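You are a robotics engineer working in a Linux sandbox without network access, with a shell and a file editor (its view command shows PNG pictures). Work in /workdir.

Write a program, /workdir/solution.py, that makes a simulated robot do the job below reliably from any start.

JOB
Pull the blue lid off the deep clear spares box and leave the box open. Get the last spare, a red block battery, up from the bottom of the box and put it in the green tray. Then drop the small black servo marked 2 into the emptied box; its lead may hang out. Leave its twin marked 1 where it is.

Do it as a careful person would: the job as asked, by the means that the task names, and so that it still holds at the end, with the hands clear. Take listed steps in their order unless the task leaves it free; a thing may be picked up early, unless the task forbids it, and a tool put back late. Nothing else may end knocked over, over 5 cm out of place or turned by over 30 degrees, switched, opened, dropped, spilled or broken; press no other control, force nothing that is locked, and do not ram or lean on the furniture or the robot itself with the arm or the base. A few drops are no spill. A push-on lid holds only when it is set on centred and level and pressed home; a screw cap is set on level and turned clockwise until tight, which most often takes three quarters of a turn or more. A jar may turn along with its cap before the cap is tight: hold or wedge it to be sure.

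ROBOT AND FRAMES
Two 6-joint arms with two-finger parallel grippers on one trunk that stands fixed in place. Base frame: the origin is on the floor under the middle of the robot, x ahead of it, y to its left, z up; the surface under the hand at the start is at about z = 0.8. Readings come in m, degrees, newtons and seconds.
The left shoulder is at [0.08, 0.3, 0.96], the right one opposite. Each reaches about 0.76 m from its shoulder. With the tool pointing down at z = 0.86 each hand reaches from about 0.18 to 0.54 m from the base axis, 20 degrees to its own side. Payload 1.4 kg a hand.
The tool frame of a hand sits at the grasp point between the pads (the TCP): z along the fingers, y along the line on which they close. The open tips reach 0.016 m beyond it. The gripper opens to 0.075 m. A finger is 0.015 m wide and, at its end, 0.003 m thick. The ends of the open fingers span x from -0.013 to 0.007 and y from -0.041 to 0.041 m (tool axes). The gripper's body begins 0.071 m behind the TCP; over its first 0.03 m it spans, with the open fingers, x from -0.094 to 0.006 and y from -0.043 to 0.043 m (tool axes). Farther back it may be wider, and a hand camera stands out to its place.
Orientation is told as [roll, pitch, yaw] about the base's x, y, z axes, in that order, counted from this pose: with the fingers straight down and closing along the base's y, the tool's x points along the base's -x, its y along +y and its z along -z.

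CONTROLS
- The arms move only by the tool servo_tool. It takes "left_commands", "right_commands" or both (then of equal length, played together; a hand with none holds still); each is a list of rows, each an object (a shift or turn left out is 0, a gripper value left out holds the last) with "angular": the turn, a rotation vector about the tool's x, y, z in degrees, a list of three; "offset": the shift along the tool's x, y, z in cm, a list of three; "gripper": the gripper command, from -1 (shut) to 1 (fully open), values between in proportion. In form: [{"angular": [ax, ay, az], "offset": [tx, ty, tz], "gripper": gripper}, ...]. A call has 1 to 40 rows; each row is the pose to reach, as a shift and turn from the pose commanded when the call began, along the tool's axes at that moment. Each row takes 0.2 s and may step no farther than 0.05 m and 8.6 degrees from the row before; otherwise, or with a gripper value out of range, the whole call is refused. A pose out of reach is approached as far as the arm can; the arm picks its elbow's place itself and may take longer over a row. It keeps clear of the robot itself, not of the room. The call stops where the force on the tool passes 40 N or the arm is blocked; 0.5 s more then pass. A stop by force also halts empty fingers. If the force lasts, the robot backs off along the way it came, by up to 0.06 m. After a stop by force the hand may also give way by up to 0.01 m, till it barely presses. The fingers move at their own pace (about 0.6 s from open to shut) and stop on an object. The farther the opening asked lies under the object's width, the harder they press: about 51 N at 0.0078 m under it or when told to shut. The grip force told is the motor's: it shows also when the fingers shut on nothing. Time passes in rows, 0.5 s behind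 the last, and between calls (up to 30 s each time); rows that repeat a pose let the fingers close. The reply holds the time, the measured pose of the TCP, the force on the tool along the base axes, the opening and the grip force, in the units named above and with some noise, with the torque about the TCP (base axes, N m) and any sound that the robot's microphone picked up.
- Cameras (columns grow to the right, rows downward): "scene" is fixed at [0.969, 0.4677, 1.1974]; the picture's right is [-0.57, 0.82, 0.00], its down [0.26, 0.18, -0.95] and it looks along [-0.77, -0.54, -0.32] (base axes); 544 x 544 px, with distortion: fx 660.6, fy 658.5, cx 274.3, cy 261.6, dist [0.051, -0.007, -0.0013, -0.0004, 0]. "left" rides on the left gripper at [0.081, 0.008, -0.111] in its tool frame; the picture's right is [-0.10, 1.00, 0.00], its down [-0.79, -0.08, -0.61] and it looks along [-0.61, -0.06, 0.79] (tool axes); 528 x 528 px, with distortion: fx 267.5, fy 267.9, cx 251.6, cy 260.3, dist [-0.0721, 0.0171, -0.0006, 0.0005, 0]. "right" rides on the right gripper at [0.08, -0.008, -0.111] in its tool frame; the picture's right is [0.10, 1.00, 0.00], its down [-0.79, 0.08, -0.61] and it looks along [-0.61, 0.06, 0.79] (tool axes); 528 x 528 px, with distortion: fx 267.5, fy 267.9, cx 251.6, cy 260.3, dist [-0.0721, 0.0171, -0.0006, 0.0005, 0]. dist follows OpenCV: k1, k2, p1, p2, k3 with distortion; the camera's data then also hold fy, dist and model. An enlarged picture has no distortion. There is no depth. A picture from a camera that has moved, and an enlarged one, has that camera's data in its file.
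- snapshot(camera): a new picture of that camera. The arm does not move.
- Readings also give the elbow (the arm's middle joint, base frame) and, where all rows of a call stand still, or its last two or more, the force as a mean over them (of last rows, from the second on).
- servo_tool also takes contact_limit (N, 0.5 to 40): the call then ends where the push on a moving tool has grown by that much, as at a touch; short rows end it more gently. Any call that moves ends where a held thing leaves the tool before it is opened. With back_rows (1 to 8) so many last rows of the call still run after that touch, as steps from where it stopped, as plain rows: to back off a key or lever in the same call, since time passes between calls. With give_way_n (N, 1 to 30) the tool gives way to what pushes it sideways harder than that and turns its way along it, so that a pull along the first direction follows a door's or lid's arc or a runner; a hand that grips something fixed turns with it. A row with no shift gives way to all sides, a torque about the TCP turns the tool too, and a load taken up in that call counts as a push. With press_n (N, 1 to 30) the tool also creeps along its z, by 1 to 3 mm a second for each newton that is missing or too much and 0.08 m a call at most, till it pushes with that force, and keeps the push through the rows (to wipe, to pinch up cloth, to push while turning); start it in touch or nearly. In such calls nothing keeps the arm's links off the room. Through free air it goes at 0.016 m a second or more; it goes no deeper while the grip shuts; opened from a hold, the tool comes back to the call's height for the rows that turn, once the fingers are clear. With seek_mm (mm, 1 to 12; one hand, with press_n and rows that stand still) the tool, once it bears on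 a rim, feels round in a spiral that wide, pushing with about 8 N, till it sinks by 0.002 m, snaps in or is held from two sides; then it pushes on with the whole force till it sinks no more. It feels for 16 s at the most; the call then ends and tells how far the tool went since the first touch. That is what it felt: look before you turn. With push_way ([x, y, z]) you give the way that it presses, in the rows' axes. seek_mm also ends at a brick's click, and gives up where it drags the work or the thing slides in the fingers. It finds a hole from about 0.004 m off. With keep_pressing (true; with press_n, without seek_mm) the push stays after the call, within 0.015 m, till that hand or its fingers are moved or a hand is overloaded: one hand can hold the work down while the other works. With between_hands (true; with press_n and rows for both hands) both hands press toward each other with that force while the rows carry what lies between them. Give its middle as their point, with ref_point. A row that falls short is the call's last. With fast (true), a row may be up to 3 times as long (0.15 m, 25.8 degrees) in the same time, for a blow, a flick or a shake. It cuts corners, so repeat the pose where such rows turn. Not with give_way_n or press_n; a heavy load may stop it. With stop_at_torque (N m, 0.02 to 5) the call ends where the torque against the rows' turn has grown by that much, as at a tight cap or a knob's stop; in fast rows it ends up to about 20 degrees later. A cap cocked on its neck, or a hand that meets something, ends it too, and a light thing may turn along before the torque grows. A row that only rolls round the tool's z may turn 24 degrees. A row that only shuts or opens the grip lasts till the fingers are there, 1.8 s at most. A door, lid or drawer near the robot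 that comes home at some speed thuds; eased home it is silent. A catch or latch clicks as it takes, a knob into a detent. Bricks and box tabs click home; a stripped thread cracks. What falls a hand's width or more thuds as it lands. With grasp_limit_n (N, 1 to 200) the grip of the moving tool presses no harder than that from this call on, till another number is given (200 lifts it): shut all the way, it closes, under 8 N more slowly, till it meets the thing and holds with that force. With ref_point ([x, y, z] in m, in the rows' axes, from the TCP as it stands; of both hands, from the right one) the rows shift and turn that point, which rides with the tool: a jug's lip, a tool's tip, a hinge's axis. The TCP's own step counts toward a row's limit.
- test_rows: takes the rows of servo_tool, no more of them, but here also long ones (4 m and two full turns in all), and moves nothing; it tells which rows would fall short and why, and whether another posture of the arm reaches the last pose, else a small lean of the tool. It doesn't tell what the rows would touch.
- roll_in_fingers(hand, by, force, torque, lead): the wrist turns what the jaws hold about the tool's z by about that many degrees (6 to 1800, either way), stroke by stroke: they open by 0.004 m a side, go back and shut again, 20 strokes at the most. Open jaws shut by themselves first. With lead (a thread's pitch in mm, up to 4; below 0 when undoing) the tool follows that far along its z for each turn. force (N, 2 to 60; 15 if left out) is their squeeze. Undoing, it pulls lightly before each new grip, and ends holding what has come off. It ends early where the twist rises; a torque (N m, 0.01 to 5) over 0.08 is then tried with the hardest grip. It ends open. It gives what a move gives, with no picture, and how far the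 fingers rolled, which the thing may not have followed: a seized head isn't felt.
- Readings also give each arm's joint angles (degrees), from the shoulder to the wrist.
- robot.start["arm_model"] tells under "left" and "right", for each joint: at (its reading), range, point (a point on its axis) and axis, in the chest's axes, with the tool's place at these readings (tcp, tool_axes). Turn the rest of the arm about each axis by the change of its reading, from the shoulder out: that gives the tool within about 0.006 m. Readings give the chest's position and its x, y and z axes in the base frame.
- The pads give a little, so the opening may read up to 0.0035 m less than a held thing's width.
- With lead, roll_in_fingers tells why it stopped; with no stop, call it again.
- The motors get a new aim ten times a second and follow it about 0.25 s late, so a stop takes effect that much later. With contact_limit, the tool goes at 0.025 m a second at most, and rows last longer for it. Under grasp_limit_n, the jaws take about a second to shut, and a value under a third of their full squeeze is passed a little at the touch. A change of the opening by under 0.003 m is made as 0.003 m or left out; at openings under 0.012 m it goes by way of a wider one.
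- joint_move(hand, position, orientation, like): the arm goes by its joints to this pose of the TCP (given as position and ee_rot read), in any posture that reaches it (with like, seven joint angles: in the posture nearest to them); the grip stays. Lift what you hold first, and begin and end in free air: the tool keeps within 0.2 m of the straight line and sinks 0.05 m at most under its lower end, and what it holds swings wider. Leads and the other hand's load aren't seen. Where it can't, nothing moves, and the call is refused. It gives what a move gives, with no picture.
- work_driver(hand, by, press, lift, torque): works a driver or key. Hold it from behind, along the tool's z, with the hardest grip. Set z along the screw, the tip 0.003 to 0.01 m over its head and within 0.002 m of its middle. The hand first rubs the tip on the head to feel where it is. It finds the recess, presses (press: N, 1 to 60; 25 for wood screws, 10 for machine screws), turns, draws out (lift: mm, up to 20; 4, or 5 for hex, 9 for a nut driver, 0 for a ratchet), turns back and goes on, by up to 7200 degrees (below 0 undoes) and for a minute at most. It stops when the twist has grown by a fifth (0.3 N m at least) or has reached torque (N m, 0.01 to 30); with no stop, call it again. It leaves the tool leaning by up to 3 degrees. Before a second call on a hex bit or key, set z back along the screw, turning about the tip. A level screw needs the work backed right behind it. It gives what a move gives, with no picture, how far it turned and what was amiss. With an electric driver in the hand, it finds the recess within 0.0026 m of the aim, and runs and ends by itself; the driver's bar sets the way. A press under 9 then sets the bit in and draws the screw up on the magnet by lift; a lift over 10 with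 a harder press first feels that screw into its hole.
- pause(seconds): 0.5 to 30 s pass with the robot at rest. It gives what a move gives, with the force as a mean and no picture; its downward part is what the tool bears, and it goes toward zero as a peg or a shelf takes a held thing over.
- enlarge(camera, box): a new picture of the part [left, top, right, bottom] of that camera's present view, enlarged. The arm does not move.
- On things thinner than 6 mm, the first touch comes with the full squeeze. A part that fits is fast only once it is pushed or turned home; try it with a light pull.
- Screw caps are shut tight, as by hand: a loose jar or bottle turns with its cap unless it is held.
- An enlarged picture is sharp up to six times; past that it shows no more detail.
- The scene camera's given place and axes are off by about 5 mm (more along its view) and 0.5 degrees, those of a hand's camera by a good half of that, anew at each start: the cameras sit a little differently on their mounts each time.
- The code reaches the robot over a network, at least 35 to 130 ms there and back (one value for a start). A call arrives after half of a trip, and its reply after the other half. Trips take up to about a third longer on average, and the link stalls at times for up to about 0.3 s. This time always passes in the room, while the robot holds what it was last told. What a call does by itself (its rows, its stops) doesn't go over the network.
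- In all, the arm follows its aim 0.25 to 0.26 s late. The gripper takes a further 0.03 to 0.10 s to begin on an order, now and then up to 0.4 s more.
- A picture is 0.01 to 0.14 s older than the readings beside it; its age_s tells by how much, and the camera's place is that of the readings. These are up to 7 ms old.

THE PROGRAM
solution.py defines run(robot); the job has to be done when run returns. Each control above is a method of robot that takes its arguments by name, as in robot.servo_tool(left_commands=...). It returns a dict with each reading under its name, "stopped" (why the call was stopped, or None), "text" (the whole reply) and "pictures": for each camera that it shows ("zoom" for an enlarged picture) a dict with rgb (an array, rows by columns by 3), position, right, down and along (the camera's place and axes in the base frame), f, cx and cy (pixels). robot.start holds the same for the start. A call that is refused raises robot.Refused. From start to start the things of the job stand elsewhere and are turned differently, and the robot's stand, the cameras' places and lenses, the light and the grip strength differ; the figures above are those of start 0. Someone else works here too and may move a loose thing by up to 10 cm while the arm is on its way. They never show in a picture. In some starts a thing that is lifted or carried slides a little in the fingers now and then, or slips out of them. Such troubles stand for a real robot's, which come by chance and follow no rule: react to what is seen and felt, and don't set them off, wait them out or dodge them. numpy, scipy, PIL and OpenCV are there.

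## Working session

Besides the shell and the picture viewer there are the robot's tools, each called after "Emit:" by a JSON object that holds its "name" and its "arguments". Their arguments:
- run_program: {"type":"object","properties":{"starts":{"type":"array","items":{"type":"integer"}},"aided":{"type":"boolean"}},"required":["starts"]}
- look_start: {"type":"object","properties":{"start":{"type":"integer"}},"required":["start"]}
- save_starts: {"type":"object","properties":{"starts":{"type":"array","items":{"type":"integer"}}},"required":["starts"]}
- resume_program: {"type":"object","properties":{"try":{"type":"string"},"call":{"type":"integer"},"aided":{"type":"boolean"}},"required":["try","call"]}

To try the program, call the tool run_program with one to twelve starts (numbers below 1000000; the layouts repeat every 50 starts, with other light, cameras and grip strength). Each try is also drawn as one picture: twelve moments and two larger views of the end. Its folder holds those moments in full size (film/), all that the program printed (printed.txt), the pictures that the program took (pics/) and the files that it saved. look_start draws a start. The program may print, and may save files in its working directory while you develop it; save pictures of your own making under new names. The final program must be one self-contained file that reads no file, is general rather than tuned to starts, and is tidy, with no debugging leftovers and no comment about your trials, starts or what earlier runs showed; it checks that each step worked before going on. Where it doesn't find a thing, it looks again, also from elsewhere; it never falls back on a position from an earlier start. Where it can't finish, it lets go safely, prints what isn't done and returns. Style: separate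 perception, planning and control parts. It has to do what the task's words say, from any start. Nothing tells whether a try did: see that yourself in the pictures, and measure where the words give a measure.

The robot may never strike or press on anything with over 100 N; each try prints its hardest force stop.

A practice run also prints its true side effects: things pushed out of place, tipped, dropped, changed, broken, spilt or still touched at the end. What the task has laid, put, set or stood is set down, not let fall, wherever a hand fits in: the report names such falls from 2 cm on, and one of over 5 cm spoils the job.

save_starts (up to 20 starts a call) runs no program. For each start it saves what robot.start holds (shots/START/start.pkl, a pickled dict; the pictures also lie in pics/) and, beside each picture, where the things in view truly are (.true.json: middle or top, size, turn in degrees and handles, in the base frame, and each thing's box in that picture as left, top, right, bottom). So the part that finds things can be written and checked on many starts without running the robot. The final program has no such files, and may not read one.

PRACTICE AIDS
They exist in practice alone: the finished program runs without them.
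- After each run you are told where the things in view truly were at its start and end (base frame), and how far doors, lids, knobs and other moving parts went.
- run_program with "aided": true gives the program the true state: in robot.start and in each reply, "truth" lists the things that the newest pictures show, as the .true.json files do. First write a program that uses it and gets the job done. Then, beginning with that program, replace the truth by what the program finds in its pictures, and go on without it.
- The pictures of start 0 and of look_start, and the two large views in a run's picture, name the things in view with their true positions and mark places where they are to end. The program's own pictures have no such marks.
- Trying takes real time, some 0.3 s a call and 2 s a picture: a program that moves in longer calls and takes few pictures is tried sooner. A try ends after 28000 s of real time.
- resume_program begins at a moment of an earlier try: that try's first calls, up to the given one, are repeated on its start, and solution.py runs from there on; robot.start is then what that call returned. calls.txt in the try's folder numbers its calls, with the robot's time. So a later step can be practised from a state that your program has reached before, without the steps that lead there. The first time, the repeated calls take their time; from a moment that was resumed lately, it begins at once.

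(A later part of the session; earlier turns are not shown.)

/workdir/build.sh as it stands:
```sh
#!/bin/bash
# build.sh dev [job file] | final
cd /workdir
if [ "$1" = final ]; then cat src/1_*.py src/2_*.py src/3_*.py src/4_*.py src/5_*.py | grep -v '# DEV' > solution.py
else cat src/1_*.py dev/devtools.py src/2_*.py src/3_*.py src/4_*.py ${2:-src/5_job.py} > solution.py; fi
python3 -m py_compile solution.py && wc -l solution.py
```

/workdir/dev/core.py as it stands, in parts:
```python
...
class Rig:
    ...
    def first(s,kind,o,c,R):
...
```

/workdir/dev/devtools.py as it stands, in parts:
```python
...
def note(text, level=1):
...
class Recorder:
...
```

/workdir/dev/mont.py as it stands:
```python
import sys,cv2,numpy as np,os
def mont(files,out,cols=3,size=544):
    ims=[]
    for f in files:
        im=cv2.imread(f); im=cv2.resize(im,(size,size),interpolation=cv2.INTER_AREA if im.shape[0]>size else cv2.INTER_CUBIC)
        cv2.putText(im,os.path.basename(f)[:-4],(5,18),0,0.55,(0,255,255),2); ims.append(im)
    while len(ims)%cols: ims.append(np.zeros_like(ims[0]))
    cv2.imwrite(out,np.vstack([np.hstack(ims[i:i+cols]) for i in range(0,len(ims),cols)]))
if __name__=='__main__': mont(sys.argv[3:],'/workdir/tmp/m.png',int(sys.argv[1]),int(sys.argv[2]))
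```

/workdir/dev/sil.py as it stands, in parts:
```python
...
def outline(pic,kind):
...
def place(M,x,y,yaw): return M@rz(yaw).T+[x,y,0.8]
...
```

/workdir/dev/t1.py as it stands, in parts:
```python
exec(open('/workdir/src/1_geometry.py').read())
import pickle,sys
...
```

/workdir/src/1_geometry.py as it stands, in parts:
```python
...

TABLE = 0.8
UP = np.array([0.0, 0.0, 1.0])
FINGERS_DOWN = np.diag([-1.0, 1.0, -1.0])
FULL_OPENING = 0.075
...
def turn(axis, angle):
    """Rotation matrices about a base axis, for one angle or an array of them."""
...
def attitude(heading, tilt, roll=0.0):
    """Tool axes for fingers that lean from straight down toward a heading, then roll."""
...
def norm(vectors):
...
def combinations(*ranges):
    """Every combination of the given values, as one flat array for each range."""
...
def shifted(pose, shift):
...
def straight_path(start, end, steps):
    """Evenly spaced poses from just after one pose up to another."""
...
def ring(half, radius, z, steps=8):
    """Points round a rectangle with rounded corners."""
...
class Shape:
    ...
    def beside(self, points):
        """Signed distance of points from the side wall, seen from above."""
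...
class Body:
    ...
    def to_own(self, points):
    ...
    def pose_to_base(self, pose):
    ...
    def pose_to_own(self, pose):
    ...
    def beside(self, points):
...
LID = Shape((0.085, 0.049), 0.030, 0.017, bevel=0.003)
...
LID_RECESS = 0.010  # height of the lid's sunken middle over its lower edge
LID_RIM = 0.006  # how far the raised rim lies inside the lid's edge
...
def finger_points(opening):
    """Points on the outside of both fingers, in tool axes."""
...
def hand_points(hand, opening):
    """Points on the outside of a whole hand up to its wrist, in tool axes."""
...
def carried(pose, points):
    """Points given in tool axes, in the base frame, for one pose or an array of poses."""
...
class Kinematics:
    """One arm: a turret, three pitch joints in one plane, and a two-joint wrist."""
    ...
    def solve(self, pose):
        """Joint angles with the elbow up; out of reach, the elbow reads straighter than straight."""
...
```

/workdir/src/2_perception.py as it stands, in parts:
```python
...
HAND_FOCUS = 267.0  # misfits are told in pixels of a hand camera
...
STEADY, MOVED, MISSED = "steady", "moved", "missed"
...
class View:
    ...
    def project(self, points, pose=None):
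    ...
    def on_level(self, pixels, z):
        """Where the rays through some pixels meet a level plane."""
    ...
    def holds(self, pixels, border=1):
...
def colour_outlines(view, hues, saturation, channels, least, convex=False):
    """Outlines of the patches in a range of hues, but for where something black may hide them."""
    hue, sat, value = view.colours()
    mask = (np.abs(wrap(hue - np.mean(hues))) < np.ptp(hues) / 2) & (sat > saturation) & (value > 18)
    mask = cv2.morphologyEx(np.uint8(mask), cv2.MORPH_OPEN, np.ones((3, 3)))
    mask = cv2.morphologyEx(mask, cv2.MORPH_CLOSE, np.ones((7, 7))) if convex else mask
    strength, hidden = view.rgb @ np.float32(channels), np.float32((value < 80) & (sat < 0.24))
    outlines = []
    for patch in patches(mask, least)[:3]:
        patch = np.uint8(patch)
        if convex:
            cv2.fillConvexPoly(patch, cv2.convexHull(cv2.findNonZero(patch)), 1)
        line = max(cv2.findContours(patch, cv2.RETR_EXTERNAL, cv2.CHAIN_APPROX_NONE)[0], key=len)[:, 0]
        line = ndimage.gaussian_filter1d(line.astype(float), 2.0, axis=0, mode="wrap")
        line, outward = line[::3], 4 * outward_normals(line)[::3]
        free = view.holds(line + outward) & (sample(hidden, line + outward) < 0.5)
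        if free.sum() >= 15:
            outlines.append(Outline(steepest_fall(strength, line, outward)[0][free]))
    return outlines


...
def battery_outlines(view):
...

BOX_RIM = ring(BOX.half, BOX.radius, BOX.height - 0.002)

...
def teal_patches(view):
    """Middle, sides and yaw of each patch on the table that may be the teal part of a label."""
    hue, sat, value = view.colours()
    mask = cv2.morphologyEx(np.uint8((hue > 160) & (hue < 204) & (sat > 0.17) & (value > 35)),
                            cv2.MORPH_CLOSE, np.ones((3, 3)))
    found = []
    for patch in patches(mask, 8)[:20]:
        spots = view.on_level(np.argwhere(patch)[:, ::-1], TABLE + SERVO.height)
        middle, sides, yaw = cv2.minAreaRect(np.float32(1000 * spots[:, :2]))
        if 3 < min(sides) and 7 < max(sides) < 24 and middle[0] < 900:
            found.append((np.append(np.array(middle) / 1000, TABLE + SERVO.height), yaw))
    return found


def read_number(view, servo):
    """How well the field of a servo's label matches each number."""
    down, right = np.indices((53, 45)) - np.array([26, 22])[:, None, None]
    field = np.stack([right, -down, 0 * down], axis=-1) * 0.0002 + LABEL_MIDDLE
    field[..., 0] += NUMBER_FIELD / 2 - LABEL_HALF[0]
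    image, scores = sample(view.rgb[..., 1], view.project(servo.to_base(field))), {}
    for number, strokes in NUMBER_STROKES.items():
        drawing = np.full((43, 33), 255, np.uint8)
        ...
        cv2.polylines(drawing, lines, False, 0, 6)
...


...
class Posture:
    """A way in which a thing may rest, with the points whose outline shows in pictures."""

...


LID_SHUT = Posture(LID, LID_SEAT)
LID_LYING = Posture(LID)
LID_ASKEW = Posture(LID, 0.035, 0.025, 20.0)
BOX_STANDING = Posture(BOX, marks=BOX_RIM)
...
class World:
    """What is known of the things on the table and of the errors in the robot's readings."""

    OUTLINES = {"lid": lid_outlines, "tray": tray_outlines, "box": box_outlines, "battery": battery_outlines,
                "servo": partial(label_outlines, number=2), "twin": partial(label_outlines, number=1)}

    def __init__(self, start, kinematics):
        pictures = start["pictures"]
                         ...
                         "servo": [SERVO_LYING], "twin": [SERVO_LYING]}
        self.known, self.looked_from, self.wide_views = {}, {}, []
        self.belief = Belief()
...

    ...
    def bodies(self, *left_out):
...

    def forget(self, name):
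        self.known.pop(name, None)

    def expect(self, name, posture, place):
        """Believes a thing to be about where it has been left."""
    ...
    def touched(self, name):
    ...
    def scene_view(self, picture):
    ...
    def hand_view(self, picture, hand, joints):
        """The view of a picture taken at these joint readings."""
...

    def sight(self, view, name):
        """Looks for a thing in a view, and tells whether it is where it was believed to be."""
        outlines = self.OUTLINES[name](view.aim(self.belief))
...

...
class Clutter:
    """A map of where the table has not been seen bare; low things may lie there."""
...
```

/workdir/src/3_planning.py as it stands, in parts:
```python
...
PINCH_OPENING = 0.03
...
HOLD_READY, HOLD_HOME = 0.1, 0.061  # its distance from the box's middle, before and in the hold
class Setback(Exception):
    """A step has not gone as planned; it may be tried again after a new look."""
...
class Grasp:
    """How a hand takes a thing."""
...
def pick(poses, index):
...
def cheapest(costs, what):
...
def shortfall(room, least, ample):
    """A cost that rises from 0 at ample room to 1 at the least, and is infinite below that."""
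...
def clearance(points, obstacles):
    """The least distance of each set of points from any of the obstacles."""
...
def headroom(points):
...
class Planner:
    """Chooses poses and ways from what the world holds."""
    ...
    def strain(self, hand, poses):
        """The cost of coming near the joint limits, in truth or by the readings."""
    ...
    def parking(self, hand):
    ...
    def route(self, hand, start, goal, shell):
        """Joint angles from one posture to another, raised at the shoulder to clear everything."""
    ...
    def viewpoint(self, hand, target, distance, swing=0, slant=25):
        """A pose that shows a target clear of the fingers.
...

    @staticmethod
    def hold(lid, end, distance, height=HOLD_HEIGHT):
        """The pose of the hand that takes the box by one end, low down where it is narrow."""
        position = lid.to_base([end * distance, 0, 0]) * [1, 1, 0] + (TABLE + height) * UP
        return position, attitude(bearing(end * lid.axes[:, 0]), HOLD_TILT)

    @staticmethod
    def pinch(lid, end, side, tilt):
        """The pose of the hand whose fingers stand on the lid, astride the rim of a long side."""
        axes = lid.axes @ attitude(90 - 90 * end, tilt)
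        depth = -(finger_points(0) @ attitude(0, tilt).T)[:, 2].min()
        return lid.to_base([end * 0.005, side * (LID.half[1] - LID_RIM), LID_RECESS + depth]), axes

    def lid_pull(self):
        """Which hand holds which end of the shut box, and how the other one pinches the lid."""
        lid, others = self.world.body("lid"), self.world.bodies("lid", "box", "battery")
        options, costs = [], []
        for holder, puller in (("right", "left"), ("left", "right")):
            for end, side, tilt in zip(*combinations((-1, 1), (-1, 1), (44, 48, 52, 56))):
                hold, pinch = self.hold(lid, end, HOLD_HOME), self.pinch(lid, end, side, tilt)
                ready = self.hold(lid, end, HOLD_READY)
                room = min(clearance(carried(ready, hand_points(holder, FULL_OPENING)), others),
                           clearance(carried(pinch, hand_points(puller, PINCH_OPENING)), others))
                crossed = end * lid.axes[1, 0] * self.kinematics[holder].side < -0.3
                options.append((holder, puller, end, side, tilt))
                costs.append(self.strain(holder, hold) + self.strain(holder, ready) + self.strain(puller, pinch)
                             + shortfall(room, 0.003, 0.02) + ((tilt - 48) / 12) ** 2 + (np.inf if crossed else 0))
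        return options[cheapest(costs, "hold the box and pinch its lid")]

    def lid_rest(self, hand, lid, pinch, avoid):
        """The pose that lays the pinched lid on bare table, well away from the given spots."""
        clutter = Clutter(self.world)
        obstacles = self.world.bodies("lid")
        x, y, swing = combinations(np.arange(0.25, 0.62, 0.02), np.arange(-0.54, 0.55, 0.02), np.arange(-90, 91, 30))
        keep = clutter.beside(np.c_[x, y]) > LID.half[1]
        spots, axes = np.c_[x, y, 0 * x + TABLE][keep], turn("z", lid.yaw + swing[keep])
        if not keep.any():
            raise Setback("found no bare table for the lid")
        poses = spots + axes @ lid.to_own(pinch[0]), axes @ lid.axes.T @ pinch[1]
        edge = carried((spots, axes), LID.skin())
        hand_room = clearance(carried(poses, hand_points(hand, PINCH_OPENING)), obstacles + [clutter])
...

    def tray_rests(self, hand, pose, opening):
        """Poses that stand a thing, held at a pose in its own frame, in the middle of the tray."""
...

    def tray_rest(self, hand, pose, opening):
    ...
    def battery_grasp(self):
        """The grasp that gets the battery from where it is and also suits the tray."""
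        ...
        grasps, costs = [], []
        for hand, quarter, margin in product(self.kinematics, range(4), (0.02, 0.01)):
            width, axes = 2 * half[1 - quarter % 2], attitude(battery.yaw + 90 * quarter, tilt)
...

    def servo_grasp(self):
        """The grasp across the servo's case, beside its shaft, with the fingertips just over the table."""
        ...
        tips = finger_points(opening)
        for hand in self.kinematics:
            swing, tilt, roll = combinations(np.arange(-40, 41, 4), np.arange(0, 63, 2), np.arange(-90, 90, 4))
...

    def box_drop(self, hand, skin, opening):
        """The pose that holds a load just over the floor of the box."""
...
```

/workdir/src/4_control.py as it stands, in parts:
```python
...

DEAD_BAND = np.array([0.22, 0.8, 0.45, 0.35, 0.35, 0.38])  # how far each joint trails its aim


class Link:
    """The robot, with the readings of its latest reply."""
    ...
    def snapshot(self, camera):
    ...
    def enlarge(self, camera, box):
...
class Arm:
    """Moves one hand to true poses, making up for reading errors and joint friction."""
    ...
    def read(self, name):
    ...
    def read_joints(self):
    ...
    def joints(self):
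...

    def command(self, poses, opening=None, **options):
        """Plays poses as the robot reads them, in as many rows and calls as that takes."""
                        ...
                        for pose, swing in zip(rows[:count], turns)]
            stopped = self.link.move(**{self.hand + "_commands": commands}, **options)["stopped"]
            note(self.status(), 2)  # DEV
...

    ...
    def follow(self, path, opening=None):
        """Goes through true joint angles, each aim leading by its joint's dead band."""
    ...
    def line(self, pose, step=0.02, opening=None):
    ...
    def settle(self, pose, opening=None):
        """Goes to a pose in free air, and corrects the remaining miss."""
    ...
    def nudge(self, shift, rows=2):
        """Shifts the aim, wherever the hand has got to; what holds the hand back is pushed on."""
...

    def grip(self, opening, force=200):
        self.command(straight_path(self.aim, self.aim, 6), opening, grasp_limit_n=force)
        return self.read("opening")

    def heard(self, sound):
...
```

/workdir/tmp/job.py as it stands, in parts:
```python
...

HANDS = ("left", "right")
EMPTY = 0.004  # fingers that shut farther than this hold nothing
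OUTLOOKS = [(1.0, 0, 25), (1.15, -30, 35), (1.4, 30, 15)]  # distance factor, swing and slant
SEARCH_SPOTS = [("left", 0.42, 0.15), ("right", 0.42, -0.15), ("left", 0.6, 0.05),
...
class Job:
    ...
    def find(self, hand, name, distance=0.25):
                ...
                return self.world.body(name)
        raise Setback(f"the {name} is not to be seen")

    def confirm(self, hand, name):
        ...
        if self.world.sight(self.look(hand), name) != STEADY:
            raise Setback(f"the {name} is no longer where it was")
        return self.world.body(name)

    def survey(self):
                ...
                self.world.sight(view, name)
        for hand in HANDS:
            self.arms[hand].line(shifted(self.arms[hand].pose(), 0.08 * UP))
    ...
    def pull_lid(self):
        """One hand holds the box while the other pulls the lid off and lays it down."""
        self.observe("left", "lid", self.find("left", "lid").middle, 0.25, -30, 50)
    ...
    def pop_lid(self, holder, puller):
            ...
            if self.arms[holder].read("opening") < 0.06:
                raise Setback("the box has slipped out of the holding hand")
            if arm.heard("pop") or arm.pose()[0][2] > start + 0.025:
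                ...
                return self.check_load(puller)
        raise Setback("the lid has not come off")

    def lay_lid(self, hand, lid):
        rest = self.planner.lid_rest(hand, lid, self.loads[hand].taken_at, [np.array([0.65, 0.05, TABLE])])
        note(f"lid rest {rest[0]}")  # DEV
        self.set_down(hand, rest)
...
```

```bash
cd /workdir && cat >> src/4_control.py <<'EOF'

    def relax(self):
        """Stops pushing: aims at where the hand has got to."""
        self.follow([self.joints()])


@dataclass
class Load:
    """A thing in a hand."""

    name: str
    body: Body  # where it was taken from
    pose: tuple  # of the hand, in the thing's own frame
    opening: float  # that lets it go

    def skin(self):
        return (self.body.shape.skin() - self.pose[0]) @ self.pose[1]


class Hands:
    """Both arms and what they carry."""

    def __init__(self, link, world, planner):
        self.world, self.planner = world, planner
        self.arms = {hand: Arm(link, world, hand) for hand in HANDS}
        self.loads, self.parked = {}, set()

    def __getitem__(self, hand):
        return self.arms[hand]

    def holder_of(self, name):
        return next((hand for hand, load in self.loads.items() if load.name == name), None)

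    def travel(self, hand, pose, opening=FULL_OPENING):
        """Goes to a pose clear of everything; an empty hand sets its opening on the way."""
        arm, load = self[hand], self.loads.get(hand)
        if load:
            shell, opening = np.vstack([hand_points(hand, arm.read("opening")), load.skin()]), None
        else:
            shell = hand_points(hand, max(opening, arm.read("opening")))
        self.parked.discard(hand)
        arm.follow(self.planner.route(hand, arm.joints(), arm.kinematics.solve(pose), shell), opening)
        self.check_load(hand)

    def make_way_for(self, hand):
        for other in set(HANDS) - {hand} - self.parked:
            self.travel(other, self.planner.parking(other))
            self.parked.add(other)

    def rise_to(self, hand, height):
        """Takes a hand straight up until it is so high over the table."""
        pose = self[hand].pose()
        if pose[0][2] < TABLE + height:
            self[hand].line(shifted(pose, (TABLE + height - pose[0][2]) * UP), 0.008)
        self.check_load(hand)

    def shut_on(self, name, grasp):
        width = self[grasp.hand].grip(0)
        if not grasp.widths[0] < width < grasp.widths[1]:
            self[grasp.hand].grip(grasp.opening)
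            self.world.touched(name)
            raise Setback(f"the fingers have missed the {name}")

    def take_up(self, name, grasp):
        """Counts a thing as part of the hand that has shut on it."""
        body = self.world.body(name)
        self.loads[grasp.hand] = Load(name, body, body.pose_to_own(self[grasp.hand].pose()), grasp.opening)
        self.world.forget(name)

    def check_load(self, hand):
        if hand in self.loads and self[hand].read("opening") < EMPTY:
            raise Setback(f"the {self.loads[hand].name} has slipped out of the {hand} hand")

    def lower(self, hand, pose, press):
        """Brings the load straight down to a pose, and aims so far beyond it."""
        arm = self[hand]
        arm.line(shifted(pose, 0.012 * UP), 0.006)
        arm.settle(shifted(pose, 0.012 * UP))
        self.check_load(hand)
        arm.line(shifted(pose, -press * UP), 0.003)
        self.check_load(hand)

    def let_go(self, hand):
        """Opens the fingers, notes where that leaves the load, and withdraws upward."""
        arm, load = self[hand], self.loads[hand]
        self.world.hints[load.name] = carried(arm.pose(), load.skin()).mean(axis=0)
        del self.loads[hand]
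        arm.grip(load.opening)
        self.rise_to(hand, CLEAR_HEIGHT)

    def recover(self):
        """Brings both hands up into free air after a setback, and takes stock of their loads."""
        for hand, arm in self.arms.items():
            if hand in self.loads and arm.grip(0) < EMPTY:
                self.world.hints[self.loads.pop(hand).name] = arm.pose()[0]
            self.rise_to(hand, CLEAR_HEIGHT)
EOF
python3 - <<'EOF'
p='/workdir/src/4_control.py'; s=open(p).read()
s=s.replace('''# how far each joint trails its aim
''','''# how far each joint trails its aim
EMPTY = 0.004  # fingers that shut farther than this hold nothing
CLEAR_HEIGHT = 0.11  # over the table, from which a hand may set out in any direction
''')
s=s.replace('''    def grip(self, opening, force=200):
        self.command(straight_path(self.aim, self.aim, 6), opening, grasp_limit_n=force)
''','''    def grip(self, opening):
        self.command(straight_path(self.aim, self.aim, 6), opening)
''')
s=s.replace("def command(self, poses, opening=None, **options):","def command(self, poses, opening=None):").replace(''': commands}, **options)["stopped"]''',''': commands})["stopped"]''')
open(p,'w').write(s)
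p='/workdir/src/1_geometry.py'; s=open(p).read()
s=s.replace('TABLE = 0.8\n','HANDS = ("left", "right")\nTABLE = 0.8\n')
open(p,'w').write(s)
p='/workdir/src/3_planning.py'; s=open(p).read()
s=s.replace("for hand in self.kinematics:","for hand in HANDS:").replace("product(self.kinematics,","product(HANDS,")
a=s.index("    @staticmethod\n    def pinch"); b=s.index("    def tray_rests")
s=s[:a]+'''    @staticmethod
    def pinch(hand, end, side, tilt):
        """The grasp whose fingers stand on the lid, astride the rim of a long side."""
        axes = attitude(90 - 90 * end, tilt)
        depth = -(finger_points(0) @ axes.T)[:, 2].min()
        position = np.array([end * 0.005, side * (LID.half[1] - LID_RIM), LID_RECESS + depth])
        return Grasp(hand, (position, axes), PINCH_OPENING, (0.007, 0.016))

    def pinch_cost(self, grasp):
        pose = self.world.body("lid").pose_to_base(grasp.pose)
        points = carried(pose, hand_points(grasp.hand, grasp.opening))
        room = min(clearance(points, self.world.bodies("lid", "box", "battery")), headroom(points))
        return self.strain(grasp.hand, pose) + shortfall(room, 0.003, 0.02)

    def lid_pull(self):
        """Which hand holds which end of the shut box, and how the other one pinches the lid."""
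        lid, others = self.world.body("lid"), self.world.bodies("lid", "box", "battery")
        options, costs = [], []
        for (holder, puller), end, side, tilt in product((HANDS, HANDS[::-1]), (-1, 1), (-1, 1), (44, 48, 52, 56)):
            hold, ready = self.hold(lid, end, HOLD_HOME), self.hold(lid, end, HOLD_READY)
            room = clearance(carried(ready, hand_points(holder, FULL_OPENING)), others)
            crossed = end * lid.axes[1, 0] * self.kinematics[holder].side < -0.3
            options.append((holder, end, self.pinch(puller, end, side, tilt)))
            costs.append(self.strain(holder, hold) + self.strain(holder, ready) + self.pinch_cost(options[-1][2])
                         + shortfall(room, 0.003, 0.02) + ((tilt - 48) / 12) ** 2 + (np.inf if crossed else 0))
        return options[cheapest(costs, "hold the box and pinch its lid")]

    def loose_lid_pinch(self):
        grasps = [self.pinch(*choice) for choice in product(HANDS, (-1, 1), (-1, 1), (24, 36, 48))]
        return grasps[cheapest([self.pinch_cost(grasp) for grasp in grasps], "pinch the loose lid")]

    def lid_rest(self, hand, lid, pose, avoid):
        """The pose that lays the lid, held at a pose in its own frame, on bare table away from some spots."""
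        clutter, obstacles = Clutter(self.world), self.world.bodies("lid")
        x, y, swing = combinations(np.arange(0.25, 0.62, 0.02), np.arange(-0.54, 0.55, 0.02), np.arange(-90, 91, 30))
        keep = clutter.beside(np.c_[x, y]) > LID.half[1]
        if not keep.any():
            raise Setback("found no bare table for the lid")
        spots, axes = np.c_[x, y, 0 * x + TABLE][keep], turn("z", lid.yaw + swing[keep])
        poses = spots + axes @ pose[0], axes @ pose[1]
        edge = carried((spots, axes), LID.skin())
        hand_room = clearance(carried(poses, hand_points(hand, PINCH_OPENING)), obstacles + [clutter])
        costs = (self.strain(hand, poses) + shortfall(clutter.beside(edge).min(axis=1), 0.004, 0.03)
                 + 2 * shortfall(clearance(edge, obstacles), 0.015, 0.07) + shortfall(hand_room, 0.005, 0.03)
                 + sum(3 * shortfall(norm(spots - spot), 0.1, 0.25) for spot in avoid)
                 + 1.5 * norm(spots - lid.position) + (swing[keep] / 120) ** 2)
        return pick(poses, cheapest(costs, "lay the lid down"))

'''+s[b:]
open(p,'w').write(s)
p='/workdir/src/2_perception.py'; s=open(p).read()
s=s.replace("self.known, self.looked_from, self.wide_views = {}, {}, []","self.known, self.hints, self.looked_from, self.wide_views = {}, {}, {}, []")
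s=s.replace('''    def sight(self, view, name):
''','''    def close_ups(self, view, name):
        """The parts of a picture worth enlarging for a small thing, the likeliest first."""
        spots = self.CLUES[name](view.aim(self.belief))
        hint = self.body(name).middle if name in self.known else self.hints.get(name)
        if hint is not None:
            spots = [hint] + sorted(spots, key=lambda spot: norm(spot - hint))
        taken = []
        for spot in spots:
            pixel = view.project(spot)
            if view.holds(pixel) and all(norm(spot - other) > 0.015 for other in taken) and len(taken) < 4:
                taken.append(spot)
                half = np.clip(0.05 * HAND_FOCUS / norm(spot - view.pose[0]), 44, 130)
                middle = np.clip(pixel, half, view.size - half)
                yield [*middle - half, *middle + half]

    def sight(self, view, name):
''')
s=s.replace('''"twin": partial(label_outlines, number=1)}
''','''"twin": partial(label_outlines, number=1)}
    CLUES = {"battery": red_spots, "servo": teal_spots}
''')
s=s.replace('''def read_number(''','''def teal_spots(view):
    return [middle for middle, _ in teal_patches(view)]


def read_number(''')
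s=s.replace('''BOX_RIM = ring(''','''def red_spots(view):
    return [view.on_level(outline.pixels, TABLE + 0.02).mean(axis=0) for outline in battery_outlines(view)]


BOX_RIM = ring(''')
s=s.replace('''    mask = cv2.morphologyEx(mask, cv2.MORPH_CLOSE, np.ones((7, 7))) if convex else mask
''','''    if convex:
        mask = cv2.morphologyEx(mask, cv2.MORPH_CLOSE, np.ones((2 * int(3.5 * view.focus[0] / HAND_FOCUS) + 1,) * 2))
''')
s=s.replace('''    """Middle, sides and yaw of each patch''','''    """Middle and yaw of each patch''')
open(p,'w').write(s)
EOF
cat > src/5_job.py <<'EOF'


# ======================================================================================
# Looking around
# ======================================================================================

OUTLOOKS = [(1.0, 0, 25), (1.15, -30, 35), (1.4, 30, 15)]  # distance factor, swing and slant
SEARCH_SPOTS = [("left", 0.65, 0.08), ("left", 0.42, 0.15), ("right", 0.42, -0.15),
                ("left", 0.45, 0.38), ("right", 0.45, -0.38), ("right", 0.62, -0.15)]


class Eyes:
    """Takes the hand cameras to where they show a thing, and keeps the world up to date."""

    def __init__(self, link, world, planner, hands):
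        self.link, self.world, self.planner, self.hands = link, world, planner, hands

    def view(self, hand, picture):
        return self.world.hand_view(picture, hand, self.hands[hand].read_joints())

    def look(self, hand):
        self.world.wide_views.append(self.view(hand, self.link.snapshot(hand)))
        return self.world.wide_views[-1]

    def sight(self, hand, name):
        """Looks for a thing from where the hand is; a small one is looked at enlarged."""
        view = self.look(hand)
        if name not in World.CLUES:
            return self.world.sight(view, name)
        for box in self.world.close_ups(view, name):
            close_up = self.view(hand, self.link.enlarge(hand, box))
            outcome = self.world.sight(close_up, name)
            if name == "servo":
                self.world.sight(close_up, "twin")
            if outcome != MISSED:
                return outcome
        return MISSED

    def confirm(self, hand, name):
        """The thing as seen from where the hand is; it must still be in its place."""
        if self.sight(hand, name) != STEADY:
            raise Setback(f"the {name} is no longer where it was")
        return self.world.body(name)

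    def aim(self, hand, target, distance, swing=0, slant=25):
        self.hands.make_way_for(hand)
        self.hands.travel(hand, self.planner.viewpoint(hand, target, distance, swing, slant))

    def revisit(self, hand, name, distance):
        """Looks where a thing should be, from other sides too, until a look bears its place out."""
        for farther, swing, slant in OUTLOOKS:
            spot = self.world.whereabouts(name)
            if spot is None:
                break
            self.aim(hand, spot, distance * farther, swing, slant)
            if self.sight(hand, name) == STEADY:
                return True
        return False

    def find(self, hand, name, distance=0.25):
        if self.revisit(hand, name, distance):
            return self.world.body(name)
        for searcher, x, y in SEARCH_SPOTS:
            self.aim(searcher, np.array([x, y, TABLE]), 0.33, slant=30)
            if self.sight(searcher, name) != MISSED and self.revisit(hand, name, distance):
                return self.world.body(name)
        raise Setback(f"the {name} is not to be seen")

    def take_in_start(self):
        pictures = self.link.robot.start["pictures"]
        views = [self.world.scene_view(pictures["scene"])] + [self.view(hand, pictures[hand]) for hand in HANDS]
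        self.world.wide_views += views
        for view, name in product(views, ("lid", "tray")):
            self.world.sight(view, name)


# ======================================================================================
# The job
# ======================================================================================

TRIES = 6


class Job:
    def __init__(self, robot):
        self.link = Link(robot)
        self.world = World(robot.start, {hand: Kinematics(robot.start, hand) for hand in HANDS})
        self.planner = Planner(self.world)
        self.hands = Hands(self.link, self.world, self.planner)
        self.eyes = Eyes(self.link, self.world, self.planner, self.hands)

    def survey(self):
        """Finds the things of the job, and with them how far the arms' readings are off."""
        self.eyes.take_in_start()
        for hand in HANDS:
            self.hands.rise_to(hand, 0.16)
        self.eyes.aim("left", np.array([0.45, 0.35, TABLE]), 0.33)
        self.eyes.sight("left", "tray")
        self.eyes.find("left", "tray")
        self.eyes.find("left", "servo")
        self.eyes.aim("left", self.eyes.find("left", "lid", 0.3).middle, 0.25, -30, 50)
        self.eyes.sight("left", "lid")

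    def approach(self, name, grasp, hover):
        """Hovers over a thing, looks at it once more, and gives the pose that grasps it."""
        pose = self.world.body(name).pose_to_base(grasp.pose)
        self.hands.travel(grasp.hand, shifted(pose, hover @ np.array([UP, -pose[1][:, 2]])), grasp.opening)
        return self.eyes.confirm(grasp.hand, name).pose_to_base(grasp.pose)

    # The lid

    def pull_lid(self):
        """One hand holds the box while the other pulls the lid off and lays it down."""
        lid = self.eyes.find("right", "lid")
        holder, end, pinch = self.planner.lid_pull()
        note(f"pull plan {holder, end, pinch}")  # DEV
        self.hands.make_way_for(holder)
        self.hands.travel(holder, self.planner.hold(lid, end, HOLD_READY + 0.01, 0.13))
        self.hands[holder].settle(self.planner.hold(self.eyes.confirm(holder, "lid"), end, HOLD_READY, 0.03))
        try:
            self.hold_box(holder, end)
            self.pinch_lid(pinch)
            self.pop_lid(holder, pinch)
            self.lay_lid(pinch.hand)
        finally:
            self.leave_box(holder)

    def hold_box(self, hand, end):
        """Slides the open fingers along the sides of the box, which they only just span, and shuts them."""
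        arm = self.hands[hand]
        for distances in ((0.088, 0.08), (0.074, 0.068, 0.063, HOLD_HOME - 0.004)):
            lid = self.eyes.confirm(hand, "lid")
            for distance in distances:
                arm.line(self.planner.hold(lid, end, distance), 0.003)
            self.world.touched("lid")
        along, across, _ = self.eyes.confirm(hand, "lid").to_own(arm.pose()[0])
        note(f"hold {end * along:.4f} {across:.4f}")  # DEV
        if end * along > HOLD_HOME + 0.0018 or abs(across) > 0.0011:
            raise Setback("the fingers have not got round the box")
        self.hands.shut_on("lid", Grasp(hand, arm.pose(), FULL_OPENING, (0.06, FULL_OPENING)))
        arm.relax()
        self.world.touched("lid")
        self.hold_pose = arm.pose()
        self.world.expect("box", BOX_STANDING, self.eyes.confirm(hand, "lid").place)

    def pinch_lid(self, pinch):
        arm = self.hands[pinch.hand]
        pose = self.approach("lid", pinch, (0.02, 0.035))
        arm.settle(shifted(pose, 0.013 * UP))
        arm.line(shifted(pose, -0.007 * UP), 0.003)
        self.hands.shut_on("lid", pinch)

    def pop_lid(self, holder, pinch):
        arm = self.hands[pinch.hand]
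        self.hands.take_up("lid", pinch)
        start = arm.pose()[0][2]
        for _ in range(22):
            arm.nudge(0.004 * UP)
            self.hands.check_load(pinch.hand)
            if self.hands[holder].read("opening") < 0.06:
                raise Setback("the box has slipped out of the holding hand")
            if arm.heard("pop") or arm.pose()[0][2] > start + 0.025:
                arm.nudge(0.02 * UP, 5)
                return self.hands.check_load(pinch.hand)
        raise Setback("the lid has not come off")

    def lay_lid(self, hand):
        load, box, servo = self.hands.loads[hand], self.world.body("box"), self.world.body("servo")
        rest = self.planner.lid_rest(hand, load.body, load.pose, [servo.position, (servo.position + box.position) / 2])
        note(f"lid rest {rest[0]}")  # DEV
        self.hands.travel(hand, shifted(rest, 0.03 * UP))
        self.hands.lower(hand, rest, 0.005)
        self.hands.let_go(hand)
        self.world.postures["lid"] = [LID_SHUT, LID_LYING, LID_ASKEW]

    def leave_box(self, hand):
        arm = self.hands[hand]
        arm.grip(FULL_OPENING)
        pose = arm.pose()
        outward = -pose[1][:, 2] * [1, 1, 0]
        arm.line(shifted(pose, 0.05 * outward / norm(outward)), 0.004)
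        self.hands.rise_to(hand, CLEAR_HEIGHT)

    # The battery

    def move_battery(self):
        box = self.eyes.find("right", "box")
        self.world.hints["battery"] = box.middle
        self.eyes.find("right", "battery", 0.22)
        grasp = self.planner.battery_grasp()
        note(f"battery grasp {grasp}")  # DEV
        hand, arm = grasp.hand, self.hands[grasp.hand]
        self.eyes.find(hand, "tray")
        pose = self.approach("battery", grasp, (0.055, 0))
        arm.settle(shifted(pose, 0.04 * UP))
        arm.line(pose, 0.004)
        self.hands.shut_on("battery", grasp)
        self.hands.take_up("battery", grasp)
        self.hands.rise_to(hand, CLEAR_HEIGHT)
        load = self.hands.loads[hand]
        self.hands.travel(hand, shifted(self.planner.tray_rest(hand, load.pose, load.opening), 0.05 * UP))
        self.eyes.confirm(hand, "tray")
        self.hands.lower(hand, self.planner.tray_rest(hand, load.pose, load.opening), 0.005)
        self.hands.let_go(hand)
        self.eyes.find(hand, "battery")

    # The servo

    def move_servo(self):
        self.eyes.find("left", "box")
        self.eyes.find("left", "servo", 0.22)
        grasp = self.planner.servo_grasp()
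        hand, arm = grasp.hand, self.hands[grasp.hand]
        pose = self.approach("servo", grasp, (0.025, 0.03))
        arm.settle(shifted(pose, 0.016 * UP))
        self.eyes.sight(hand, "servo")
        arm.line(pose, 0.003)
        self.eyes.sight(hand, "servo")
        self.hands.shut_on("servo", grasp)
        self.hands.take_up("servo", grasp)
        self.eyes.look(hand)
        self.hands.rise_to(hand, CLEAR_HEIGHT)
        self.eyes.look(hand)
        load = self.hands.loads[hand]
        self.hands.travel(hand, shifted(self.planner.box_drop(hand, load.skin(), load.opening), 0.08 * UP))
        self.eyes.confirm(hand, "box")
        self.hands.lower(hand, self.planner.box_drop(hand, load.skin(), load.opening), 0)
        self.eyes.look(hand)
        self.hands.let_go(hand)
        self.eyes.look(hand)
        self.eyes.aim("right", self.world.body("box").middle, 0.22, 0, 10)
        self.eyes.look("right")


def run(robot):
    job = Job(Recorder(robot))
    try:
        job.survey()
        job.pull_lid()
        job.move_battery()
        job.move_servo()
    except Setback as trouble:
        print("SETBACK", trouble)
EOF
python3 - <<'EOF'
p='/workdir/src/2_perception.py'; s=open(p).read()
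s=s.replace('''    def forget(self, name):''','''    def whereabouts(self, name):
        """Where a thing is believed to be or was last let go of, if anywhere."""
        return self.body(name).middle if name in self.known else self.hints.get(name)

    def forget(self, name):''')
s=s.replace('''hint = self.body(name).middle if name in self.known else self.hints.get(name)
        if hint''','''hint = self.whereabouts(name)
        if hint''')
open(p,'w').write(s)
EOF
./build.sh dev
```

```text
1523 solution.py
```

Emit:
{"name": "run_program", "arguments": {"starts": [0,2], "aided": true}}

```text
start 0: the program ran to its end; ended at 103 s after 69 calls; force stops 0; side effects: none; picture: runs/023_start0/film.png
truly, at the start (base frame, m): spares box middle [0.38, -0.15, 0.83], turned -90.0 degrees; block battery middle [0.38, -0.18, 0.828], turned -90.0 degrees; passed parts tray top [0.386, 0.12, 0.803], turned 52.0 degrees; number two micro servo middle [0.635, 0.048, 0.806], turned -39.0 degrees; lid middle [0.38, -0.15, 0.859], turned -90.0 degrees; brass standoff middle [0.547, 0.333, 0.802], turned -50.0 degrees; wire offcut middle [0.55, -0.361, 0.801], turned -80.0 degrees; passed parts tray middle [0.386, 0.12, 0.811], turned 52.0 degrees; small nylon gear middle [0.58, 0.27, 0.804], turned -90.0 degrees; wire offcut middle [0.585, -0.381, 0.801], turned -30.0 degrees; splitter board middle [0.565, -0.175, 0.804], turned -102.0 degrees; splitter board middle [0.64, -0.25, 0.804], turned -82.0 degrees; power bank middle [0.561, 0.087, 0.807], turned -84.0 degrees; big speed controller middle [0.635, 0.129, 0.805], turned -63.0 degrees; motor wire middle [0.621, 0.089, 0.803]; capacitor wire middle [0.636, 0.106, 0.803]
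truly, at the end (base frame, m): spares box middle [0.376, -0.163, 0.83], turned -89.0 degrees; block battery middle [0.377, -0.193, 0.828], turned -89.0 degrees; passed parts tray top [0.386, 0.12, 0.803], turned 52.0 degrees; number two micro servo middle [0.635, 0.048, 0.806], turned -39.0 degrees; lid middle [0.376, -0.163, 0.861], turned -89.0 degrees; splitter board middle [0.565, -0.175, 0.804], turned -102.0 degrees; cable tie middle [0.566, -0.035, 0.802], turned 91.0 degrees; servo lead middle [0.617, -0.013, 0.803]; splitter board middle [0.64, -0.25, 0.804], turned -82.0 degrees; wire offcut middle [0.585, -0.381, 0.801], turned -30.0 degrees; passed parts tray middle [0.386, 0.12, 0.811], turned 52.0 degrees; power bank middle [0.561, 0.087, 0.807], turned -84.0 degrees; servo lead middle [0.684, 0.008, 0.804]; number two servo shaft middle [0.65, 0.057, 0.806], turned to 20.0 degrees (shut -90.0, open 90.0); motor wire middle [0.621, 0.089, 0.803]; number two servo plug middle [0.704, -0.014, 0.801], turned -28.0 degrees
truly, parts that move: sweep button slides from 0 (shut) to 2 (open) mm: -0 at the start, -0 to -0 on the way, -0 at the end; number two servo shaft turns from -90 (shut) to 90 (open) degrees: 20 at the start, 20 to 20 on the way, 20 at the end
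SETBACK the left arm stopped: stopped in row 1 (left hand): the held thing left the tool; the commanded pose is now the measured one

start 2: the program ran to its end; ended at 237 s after 148 calls; force stops 0; side effects: servo is still touched; picture: runs/023_start2/film.png
truly, at the start (base frame, m): spares box middle [0.48, -0.15, 0.83], turned -90.0 degrees; block battery middle [0.48, -0.18, 0.828], turned -90.0 degrees; passed parts tray top [0.405, 0.061, 0.803], turned -113.0 degrees; number two micro servo middle [0.735, 0.048, 0.806], turned -39.0 degrees; lid middle [0.48, -0.15, 0.859], turned -90.0 degrees; passed parts tray middle [0.405, 0.061, 0.811], turned -113.0 degrees; brass standoff middle [0.647, 0.333, 0.802], turned -50.0 degrees; wire offcut middle [0.65, -0.361, 0.801], turned -80.0 degrees; small nylon gear middle [0.68, 0.27, 0.804], turned -90.0 degrees; splitter board middle [0.665, -0.175, 0.804], turned -102.0 degrees; wire offcut middle [0.685, -0.381, 0.801], turned -30.0 degrees; power bank middle [0.661, 0.087, 0.807], turned -84.0 degrees; splitter board middle [0.74, -0.25, 0.804], turned -82.0 degrees; cable tie middle [0.666, -0.035, 0.802], turned 91.0 degrees; battery pack middle [0.685, 0.55, 0.829], turned -80.0 degrees; big speed controller middle [0.735, 0.129, 0.805], turned -63.0 degrees
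truly, at the end (base frame, m): spares box middle [0.478, -0.142, 0.83], turned -90.0 degrees; block battery middle [0.404, 0.061, 0.828], turned -71.0 degrees; passed parts tray top [0.405, 0.061, 0.803], turned -113.0 degrees; number two micro servo middle [0.417, -0.042, 0.875], turned 8.0 degrees; servo lead middle [0.468, -0.019, 0.817]; passed parts tray middle [0.405, 0.061, 0.811], turned -113.0 degrees; number two servo plug middle [0.48, 0.089, 0.804], turned 50.0 degrees; cable tie middle [0.646, -0.047, 0.802], turned 86.0 degrees; power bank middle [0.661, 0.087, 0.807], turned -85.0 degrees; splitter board middle [0.665, -0.175, 0.804], turned -102.0 degrees; lid middle [0.548, 0.232, 0.808], turned -61.0 degrees; motor wire middle [0.721, 0.089, 0.803]; motor wire middle [0.727, 0.091, 0.804]; capacitor wire middle [0.733, 0.106, 0.802]; capacitor wire middle [0.736, 0.106, 0.803]; wire offcut middle [0.65, -0.361, 0.801], turned -80.0 degrees
truly, parts that move: number two servo shaft turns from -90 (shut) to 90 (open) degrees: 20 at the start, 20 to 20 on the way, 20 at the end; big controller brake switch slides from 0 (shut) to 2 (open) mm: 0 at the start, 0 to 0 on the way, 0 at the end; number one servo shaft turns from -90 (shut) to 90 (open) degrees: -35 at the start, -35 to -35 on the way, -35 at the end
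SETBACK the box is no longer where it was
```

```bash
cd /workdir && tail -32 runs/023_start0/log.txt | cut -c1-230; echo; tail -42 runs/023_start2/log.txt | cut -c1-230
```

```text
hold 0.0608 0.0002
64.9 r [ 0.3783 -0.1953  0.8179] F=[3.6, -0.3, 1.0] op=0.0737 gf=49.2 q=[ -6.  32. 119.  35.  54.  77.]  
66.0 r [ 0.3782 -0.1955  0.8178] F=[1.6, -0.9, -0.6] op=0.0737 gf=49.7 q=[ -6.  32. 119.  35.  54.  77.]  
picture #18 ['right']
fit lid right n=241 misfit=0.08 surprise=0.0 share=0.75 h=0.017 [ 0.3765 -0.1347  0.8512 91.75    0.0142  0.0899]
70.2 l [0.4819 0.0565 0.9312] F=[-5.2, 2.4, -1.8] op=0.0304 gf=0.2 q=[ 26.  29.  82.  32.  64. -27.]  
72.2 l [ 0.4192 -0.1112  0.9164] F=[-8.0, 6.5, -1.6] op=0.0304 gf=0.1 q=[ 43.  37.  76.  22.  55. -35.]  
picture #19 ['left']
fit lid left n=129 misfit=0.15 surprise=2.5 share=0.81 h=0.017 [ 0.3754 -0.1345  0.8512 91.8155  0.0294  0.0817]
fit lid left n=46 misfit=205.63 surprise=4.3 share=0.00 h=0.017 [ 0.3787 -0.1356  0.8512 91.6242  0.0185  0.0891]
73.7 l [ 0.4174 -0.1378  0.887 ] F=[-4.3, 4.4, -0.3] op=0.0304 gf=0.0 q=[ 46.  43.  74.  18.  57. -33.]  
74.7 l [ 0.4212 -0.138   0.8928] F=[5.5, -5.1, -1.0] op=0.0304 gf=0.0 q=[ 45.  43.  73.  18.  57. -33.]  
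75.7 l [ 0.4188 -0.1388  0.8904] F=[-0.1, 0.0, 1.5] op=0.0304 gf=0.0 q=[ 46.  43.  73.  18.  57. -33.]  
78.0 l [ 0.4237 -0.1437  0.8803] F=[0.8, -1.3, 4.5] op=0.0304 gf=0.0 q=[ 46.  44.  75.  13.  56. -33.]  
80.2 l [ 0.4202 -0.1436  0.8796] F=[-2.1, 2.0, 3.7] op=0.0106 gf=50.9 q=[ 46.  44.  75.  14.  55. -33.]  
81.3 l [ 0.4199 -0.1438  0.8801] F=[-1.8, 0.9, 2.5] op=0.0106 gf=51.0 q=[ 46.  44.  75.  14.  55. -33.]  
82.3 l [ 0.4199 -0.1435  0.8803] F=[-0.6, 0.9, 0.7] op=0.0106 gf=50.8 q=[ 46.  44.  75.  14.  55. -33.]  
83.4 l [ 0.4195 -0.1423  0.8804] F=[-3.2, 3.9, -1.1] op=0.0106 gf=50.7 q=[ 46.  44.  75.  15.  56. -33.]  
84.4 l [ 0.4187 -0.1416  0.8812] F=[-5.0, 2.8, -1.3] op=0.0106 gf=50.7 q=[ 46.  44.  75.  16.  56. -33.]  
85.5 l [ 0.4186 -0.1406  0.882 ] F=[-2.9, 2.2, -2.4] op=0.0106 gf=51.1 q=[ 46.  44.  74.  16.  56. -33.]  
86.5 l [ 0.4182 -0.1401  0.8832] F=[-2.6, 2.3, -2.9] op=0.0106 gf=51.1 q=[ 46.  43.  74.  17.  56. -33.]  
87.5 l [ 0.4182 -0.1392  0.884 ] F=[-2.9, 0.9, -2.7] op=0.0106 gf=50.8 q=[ 46.  43.  74.  18.  56. -33.]  
88.6 l [ 0.4178 -0.1387  0.8852] F=[-3.2, 2.3, -2.6] op=0.0106 gf=51.1 q=[ 46.  43.  73.  18.  56. -33.]  
89.6 l [ 0.4176 -0.1376  0.8874] F=[1.2, -2.8, -3.4] op=0.0106 gf=50.8 q=[ 46.  43.  73.  20.  57. -33.]  
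90.6 l [ 0.4178 -0.1367  0.8892] F=[-0.7, -1.9, -4.6] op=0.0106 gf=51.1 q=[ 46.  43.  72.  21.  57. -33.]  
91.7 l [ 0.4172 -0.1362  0.8907] F=[-3.3, 2.7, -4.6] op=0.0106 gf=50.9 q=[ 46.  43.  71.  22.  57. -33.]  
92.7 l [ 0.4171 -0.1355  0.8926] F=[-3.5, 0.7, -8.7] op=0.0106 gf=50.9 q=[ 46.  43.  71.  22.  57. -33.]  
93.7 l [ 0.4166 -0.137   0.9005] F=[-0.9, -0.8, -2.5] op=0.0122 gf=0.0 q=[ 46.  43.  69.  24.  57. -33.]  ['heard: pop']
94.8 l [ 0.4158 -0.1375  0.9004] F=[-0.3, -0.2, -0.8] op=0.0 gf=35.8 q=[ 46.  43.  69.  24.  57. -33.] stopped in row 1 (left hand): the held thing left the tool; the commanded pose is now the measured one 
96.6 r [ 0.3757 -0.1929  0.8182] F=[-1.5, 0.9, 0.0] op=0.0749 gf=0.0 q=[ -6.  32. 119.  35.  54.  76.]  
100.1 r [ 0.3785 -0.2418  0.8203] F=[-2.2, 2.7, 1.4] op=0.0749 gf=0.0 q=[-14.  35. 114.  43.  55.  66.]  
103.3 r [ 0.3779 -0.2399  0.9104] F=[0.7, 0.4, -1.3] op=0.0749 gf=0.1 q=[-14.  23. 107.  62.  55.  66.]  

215.5 l [0.6902 0.0716 0.8982] F=[-15.3, 5.5, -2.5] op=0.0748 gf=0.0 q=[21. 65. 34. 30. 90. -2.]  
picture #41 ['left']
picture #42 ['zoom']
label [0.7364 0.0562 0.812 ] {1: 0.574269711971283, 2: 0.90582275390625}
label [0.7861 0.0587 0.812 ] {1: 0.9296504855155945, 2: 0.5680961608886719}
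fit servo left n=56 misfit=0.03 surprise=1.6 share=1.00 h=0.012 [  0.741    0.0556   0.8    321.412    0.009   -0.0003]
label [0.7454 0.0541 0.812 ] {1: 0.5301983952522278, 2: 0.8883460760116577}
label [0.7979 0.0566 0.812 ] {1: 0.9382886290550232, 2: 0.5958173871040344}
fit twin left n=56 misfit=0.08 surprise=1.4 share=1.00 h=0.012 [  0.7925   0.0585   0.8    320.9921   0.0124   0.0005]
servo grasp left cost 2.90 tilt 58.0 skew 3 slope 12 q [ 19.  78.  33.  11.  83. -19.]
servo grasp right cost inf tilt 0.0 skew 16 slope 0 q [  25.   83. -117. -145.   90.   48.]
219.0 l [0.705  0.073  0.8584] F=[10.4, -4.1, -0.6] op=0.0378 gf=0.0 q=[ 19.  63.  54.   6.  82. -21.]  
picture #43 ['left']
picture #44 ['zoom']
label [0.7544 0.0495 0.812 ] {1: 0.44868701696395874, 2: 0.8326877355575562}
label [0.8116 0.0509 0.812 ] {1: 0.865727961063385, 2: 0.6452982425689697}
fit servo left n=56 misfit=0.13 surprise=0.8 share=1.00 h=0.012 [  0.741    0.0559   0.8    321.5332   0.0205  -0.001 ]
label [0.745  0.0549 0.812 ] {1: 0.5436305403709412, 2: 0.9035655856132507}
label [0.7982 0.0568 0.812 ] {1: 0.9169370532035828, 2: 0.6474665403366089}
fit twin left n=56 misfit=0.06 surprise=0.3 share=1.00 h=0.012 [  0.7932   0.0584   0.8    321.2687   0.0112   0.0011]
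220.4 l [0.7291 0.0614 0.8369] F=[-9.7, 4.1, 1.3] op=0.0378 gf=0.0 q=[ 20.  76.  32.  13.  82. -20.]  
221.4 l [0.7296 0.0627 0.836 ] F=[3.8, -1.3, -0.4] op=0.0378 gf=0.0 q=[ 20.  76.  33.  13.  82. -21.]  
222.4 l [0.7286 0.0618 0.8342] F=[-2.6, 0.7, 1.6] op=0.0378 gf=0.2 q=[ 20.  76.  33.  13.  82. -20.]  
picture #45 ['left']
picture #46 ['zoom']
label [0.7333 0.0588 0.812 ] {1: 0.4038756191730499, 2: 0.25953540205955505}
label [0.7856 0.0591 0.812 ] {1: 0.5962543487548828, 2: 0.49834489822387695}
label [0.7333 0.0588 0.812 ] {1: 0.4038756191730499, 2: 0.25953540205955505}
label [0.7856 0.0591 0.812 ] {1: 0.5962543487548828, 2: 0.49834489822387695}
224.6 l [0.7286 0.0618 0.8194] F=[-5.3, 2.4, 2.1] op=0.0378 gf=0.0 q=[ 20.  77.  34.  11.  82. -21.]  
picture #47 ['left']
picture #48 ['zoom']
226.8 l [0.7291 0.0614 0.8191] F=[-7.8, 2.2, 1.1] op=0.0268 gf=57.4 q=[ 20.  78.  33.  11.  82. -21.]  
picture #49 ['left']
230.0 l [0.6617 0.0854 0.8463] F=[6.0, -1.9, -1.5] op=0.0268 gf=58.0 q=[ 20.  74.  22.  46.  82. -21.]  
picture #50 ['left']
box drop cost 0.48 along 0.015 -0.008 fall 0.006 heading 0.0 tilt 40.0 room 0.0105
236.9 l [ 0.4164 -0.0439  0.8929] F=[3.4, -4.5, 0.5] op=0.0268 gf=58.1 q=[ 51.  66.  24.  86. 119.  41.]  
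picture #51 ['left']
box score 0.56
fit box left n=69 misfit=0.78 surprise=12.2 share=0.50 h=0.061 [ 0.4812 -0.1358  0.8    91.093   0.0538 -0.0432]
fit box left n=69 misfit=0.54 surprise=0.6 share=0.75 h=0.061 [ 0.4777 -0.137   0.8    91.9222  0.0186 -0.0114]
```

```bash
cd /workdir && python3 dev/mont.py 3 480 $(ls runs/023_start2/pics/*.png | tail -9)
```

```text
(no output)
```

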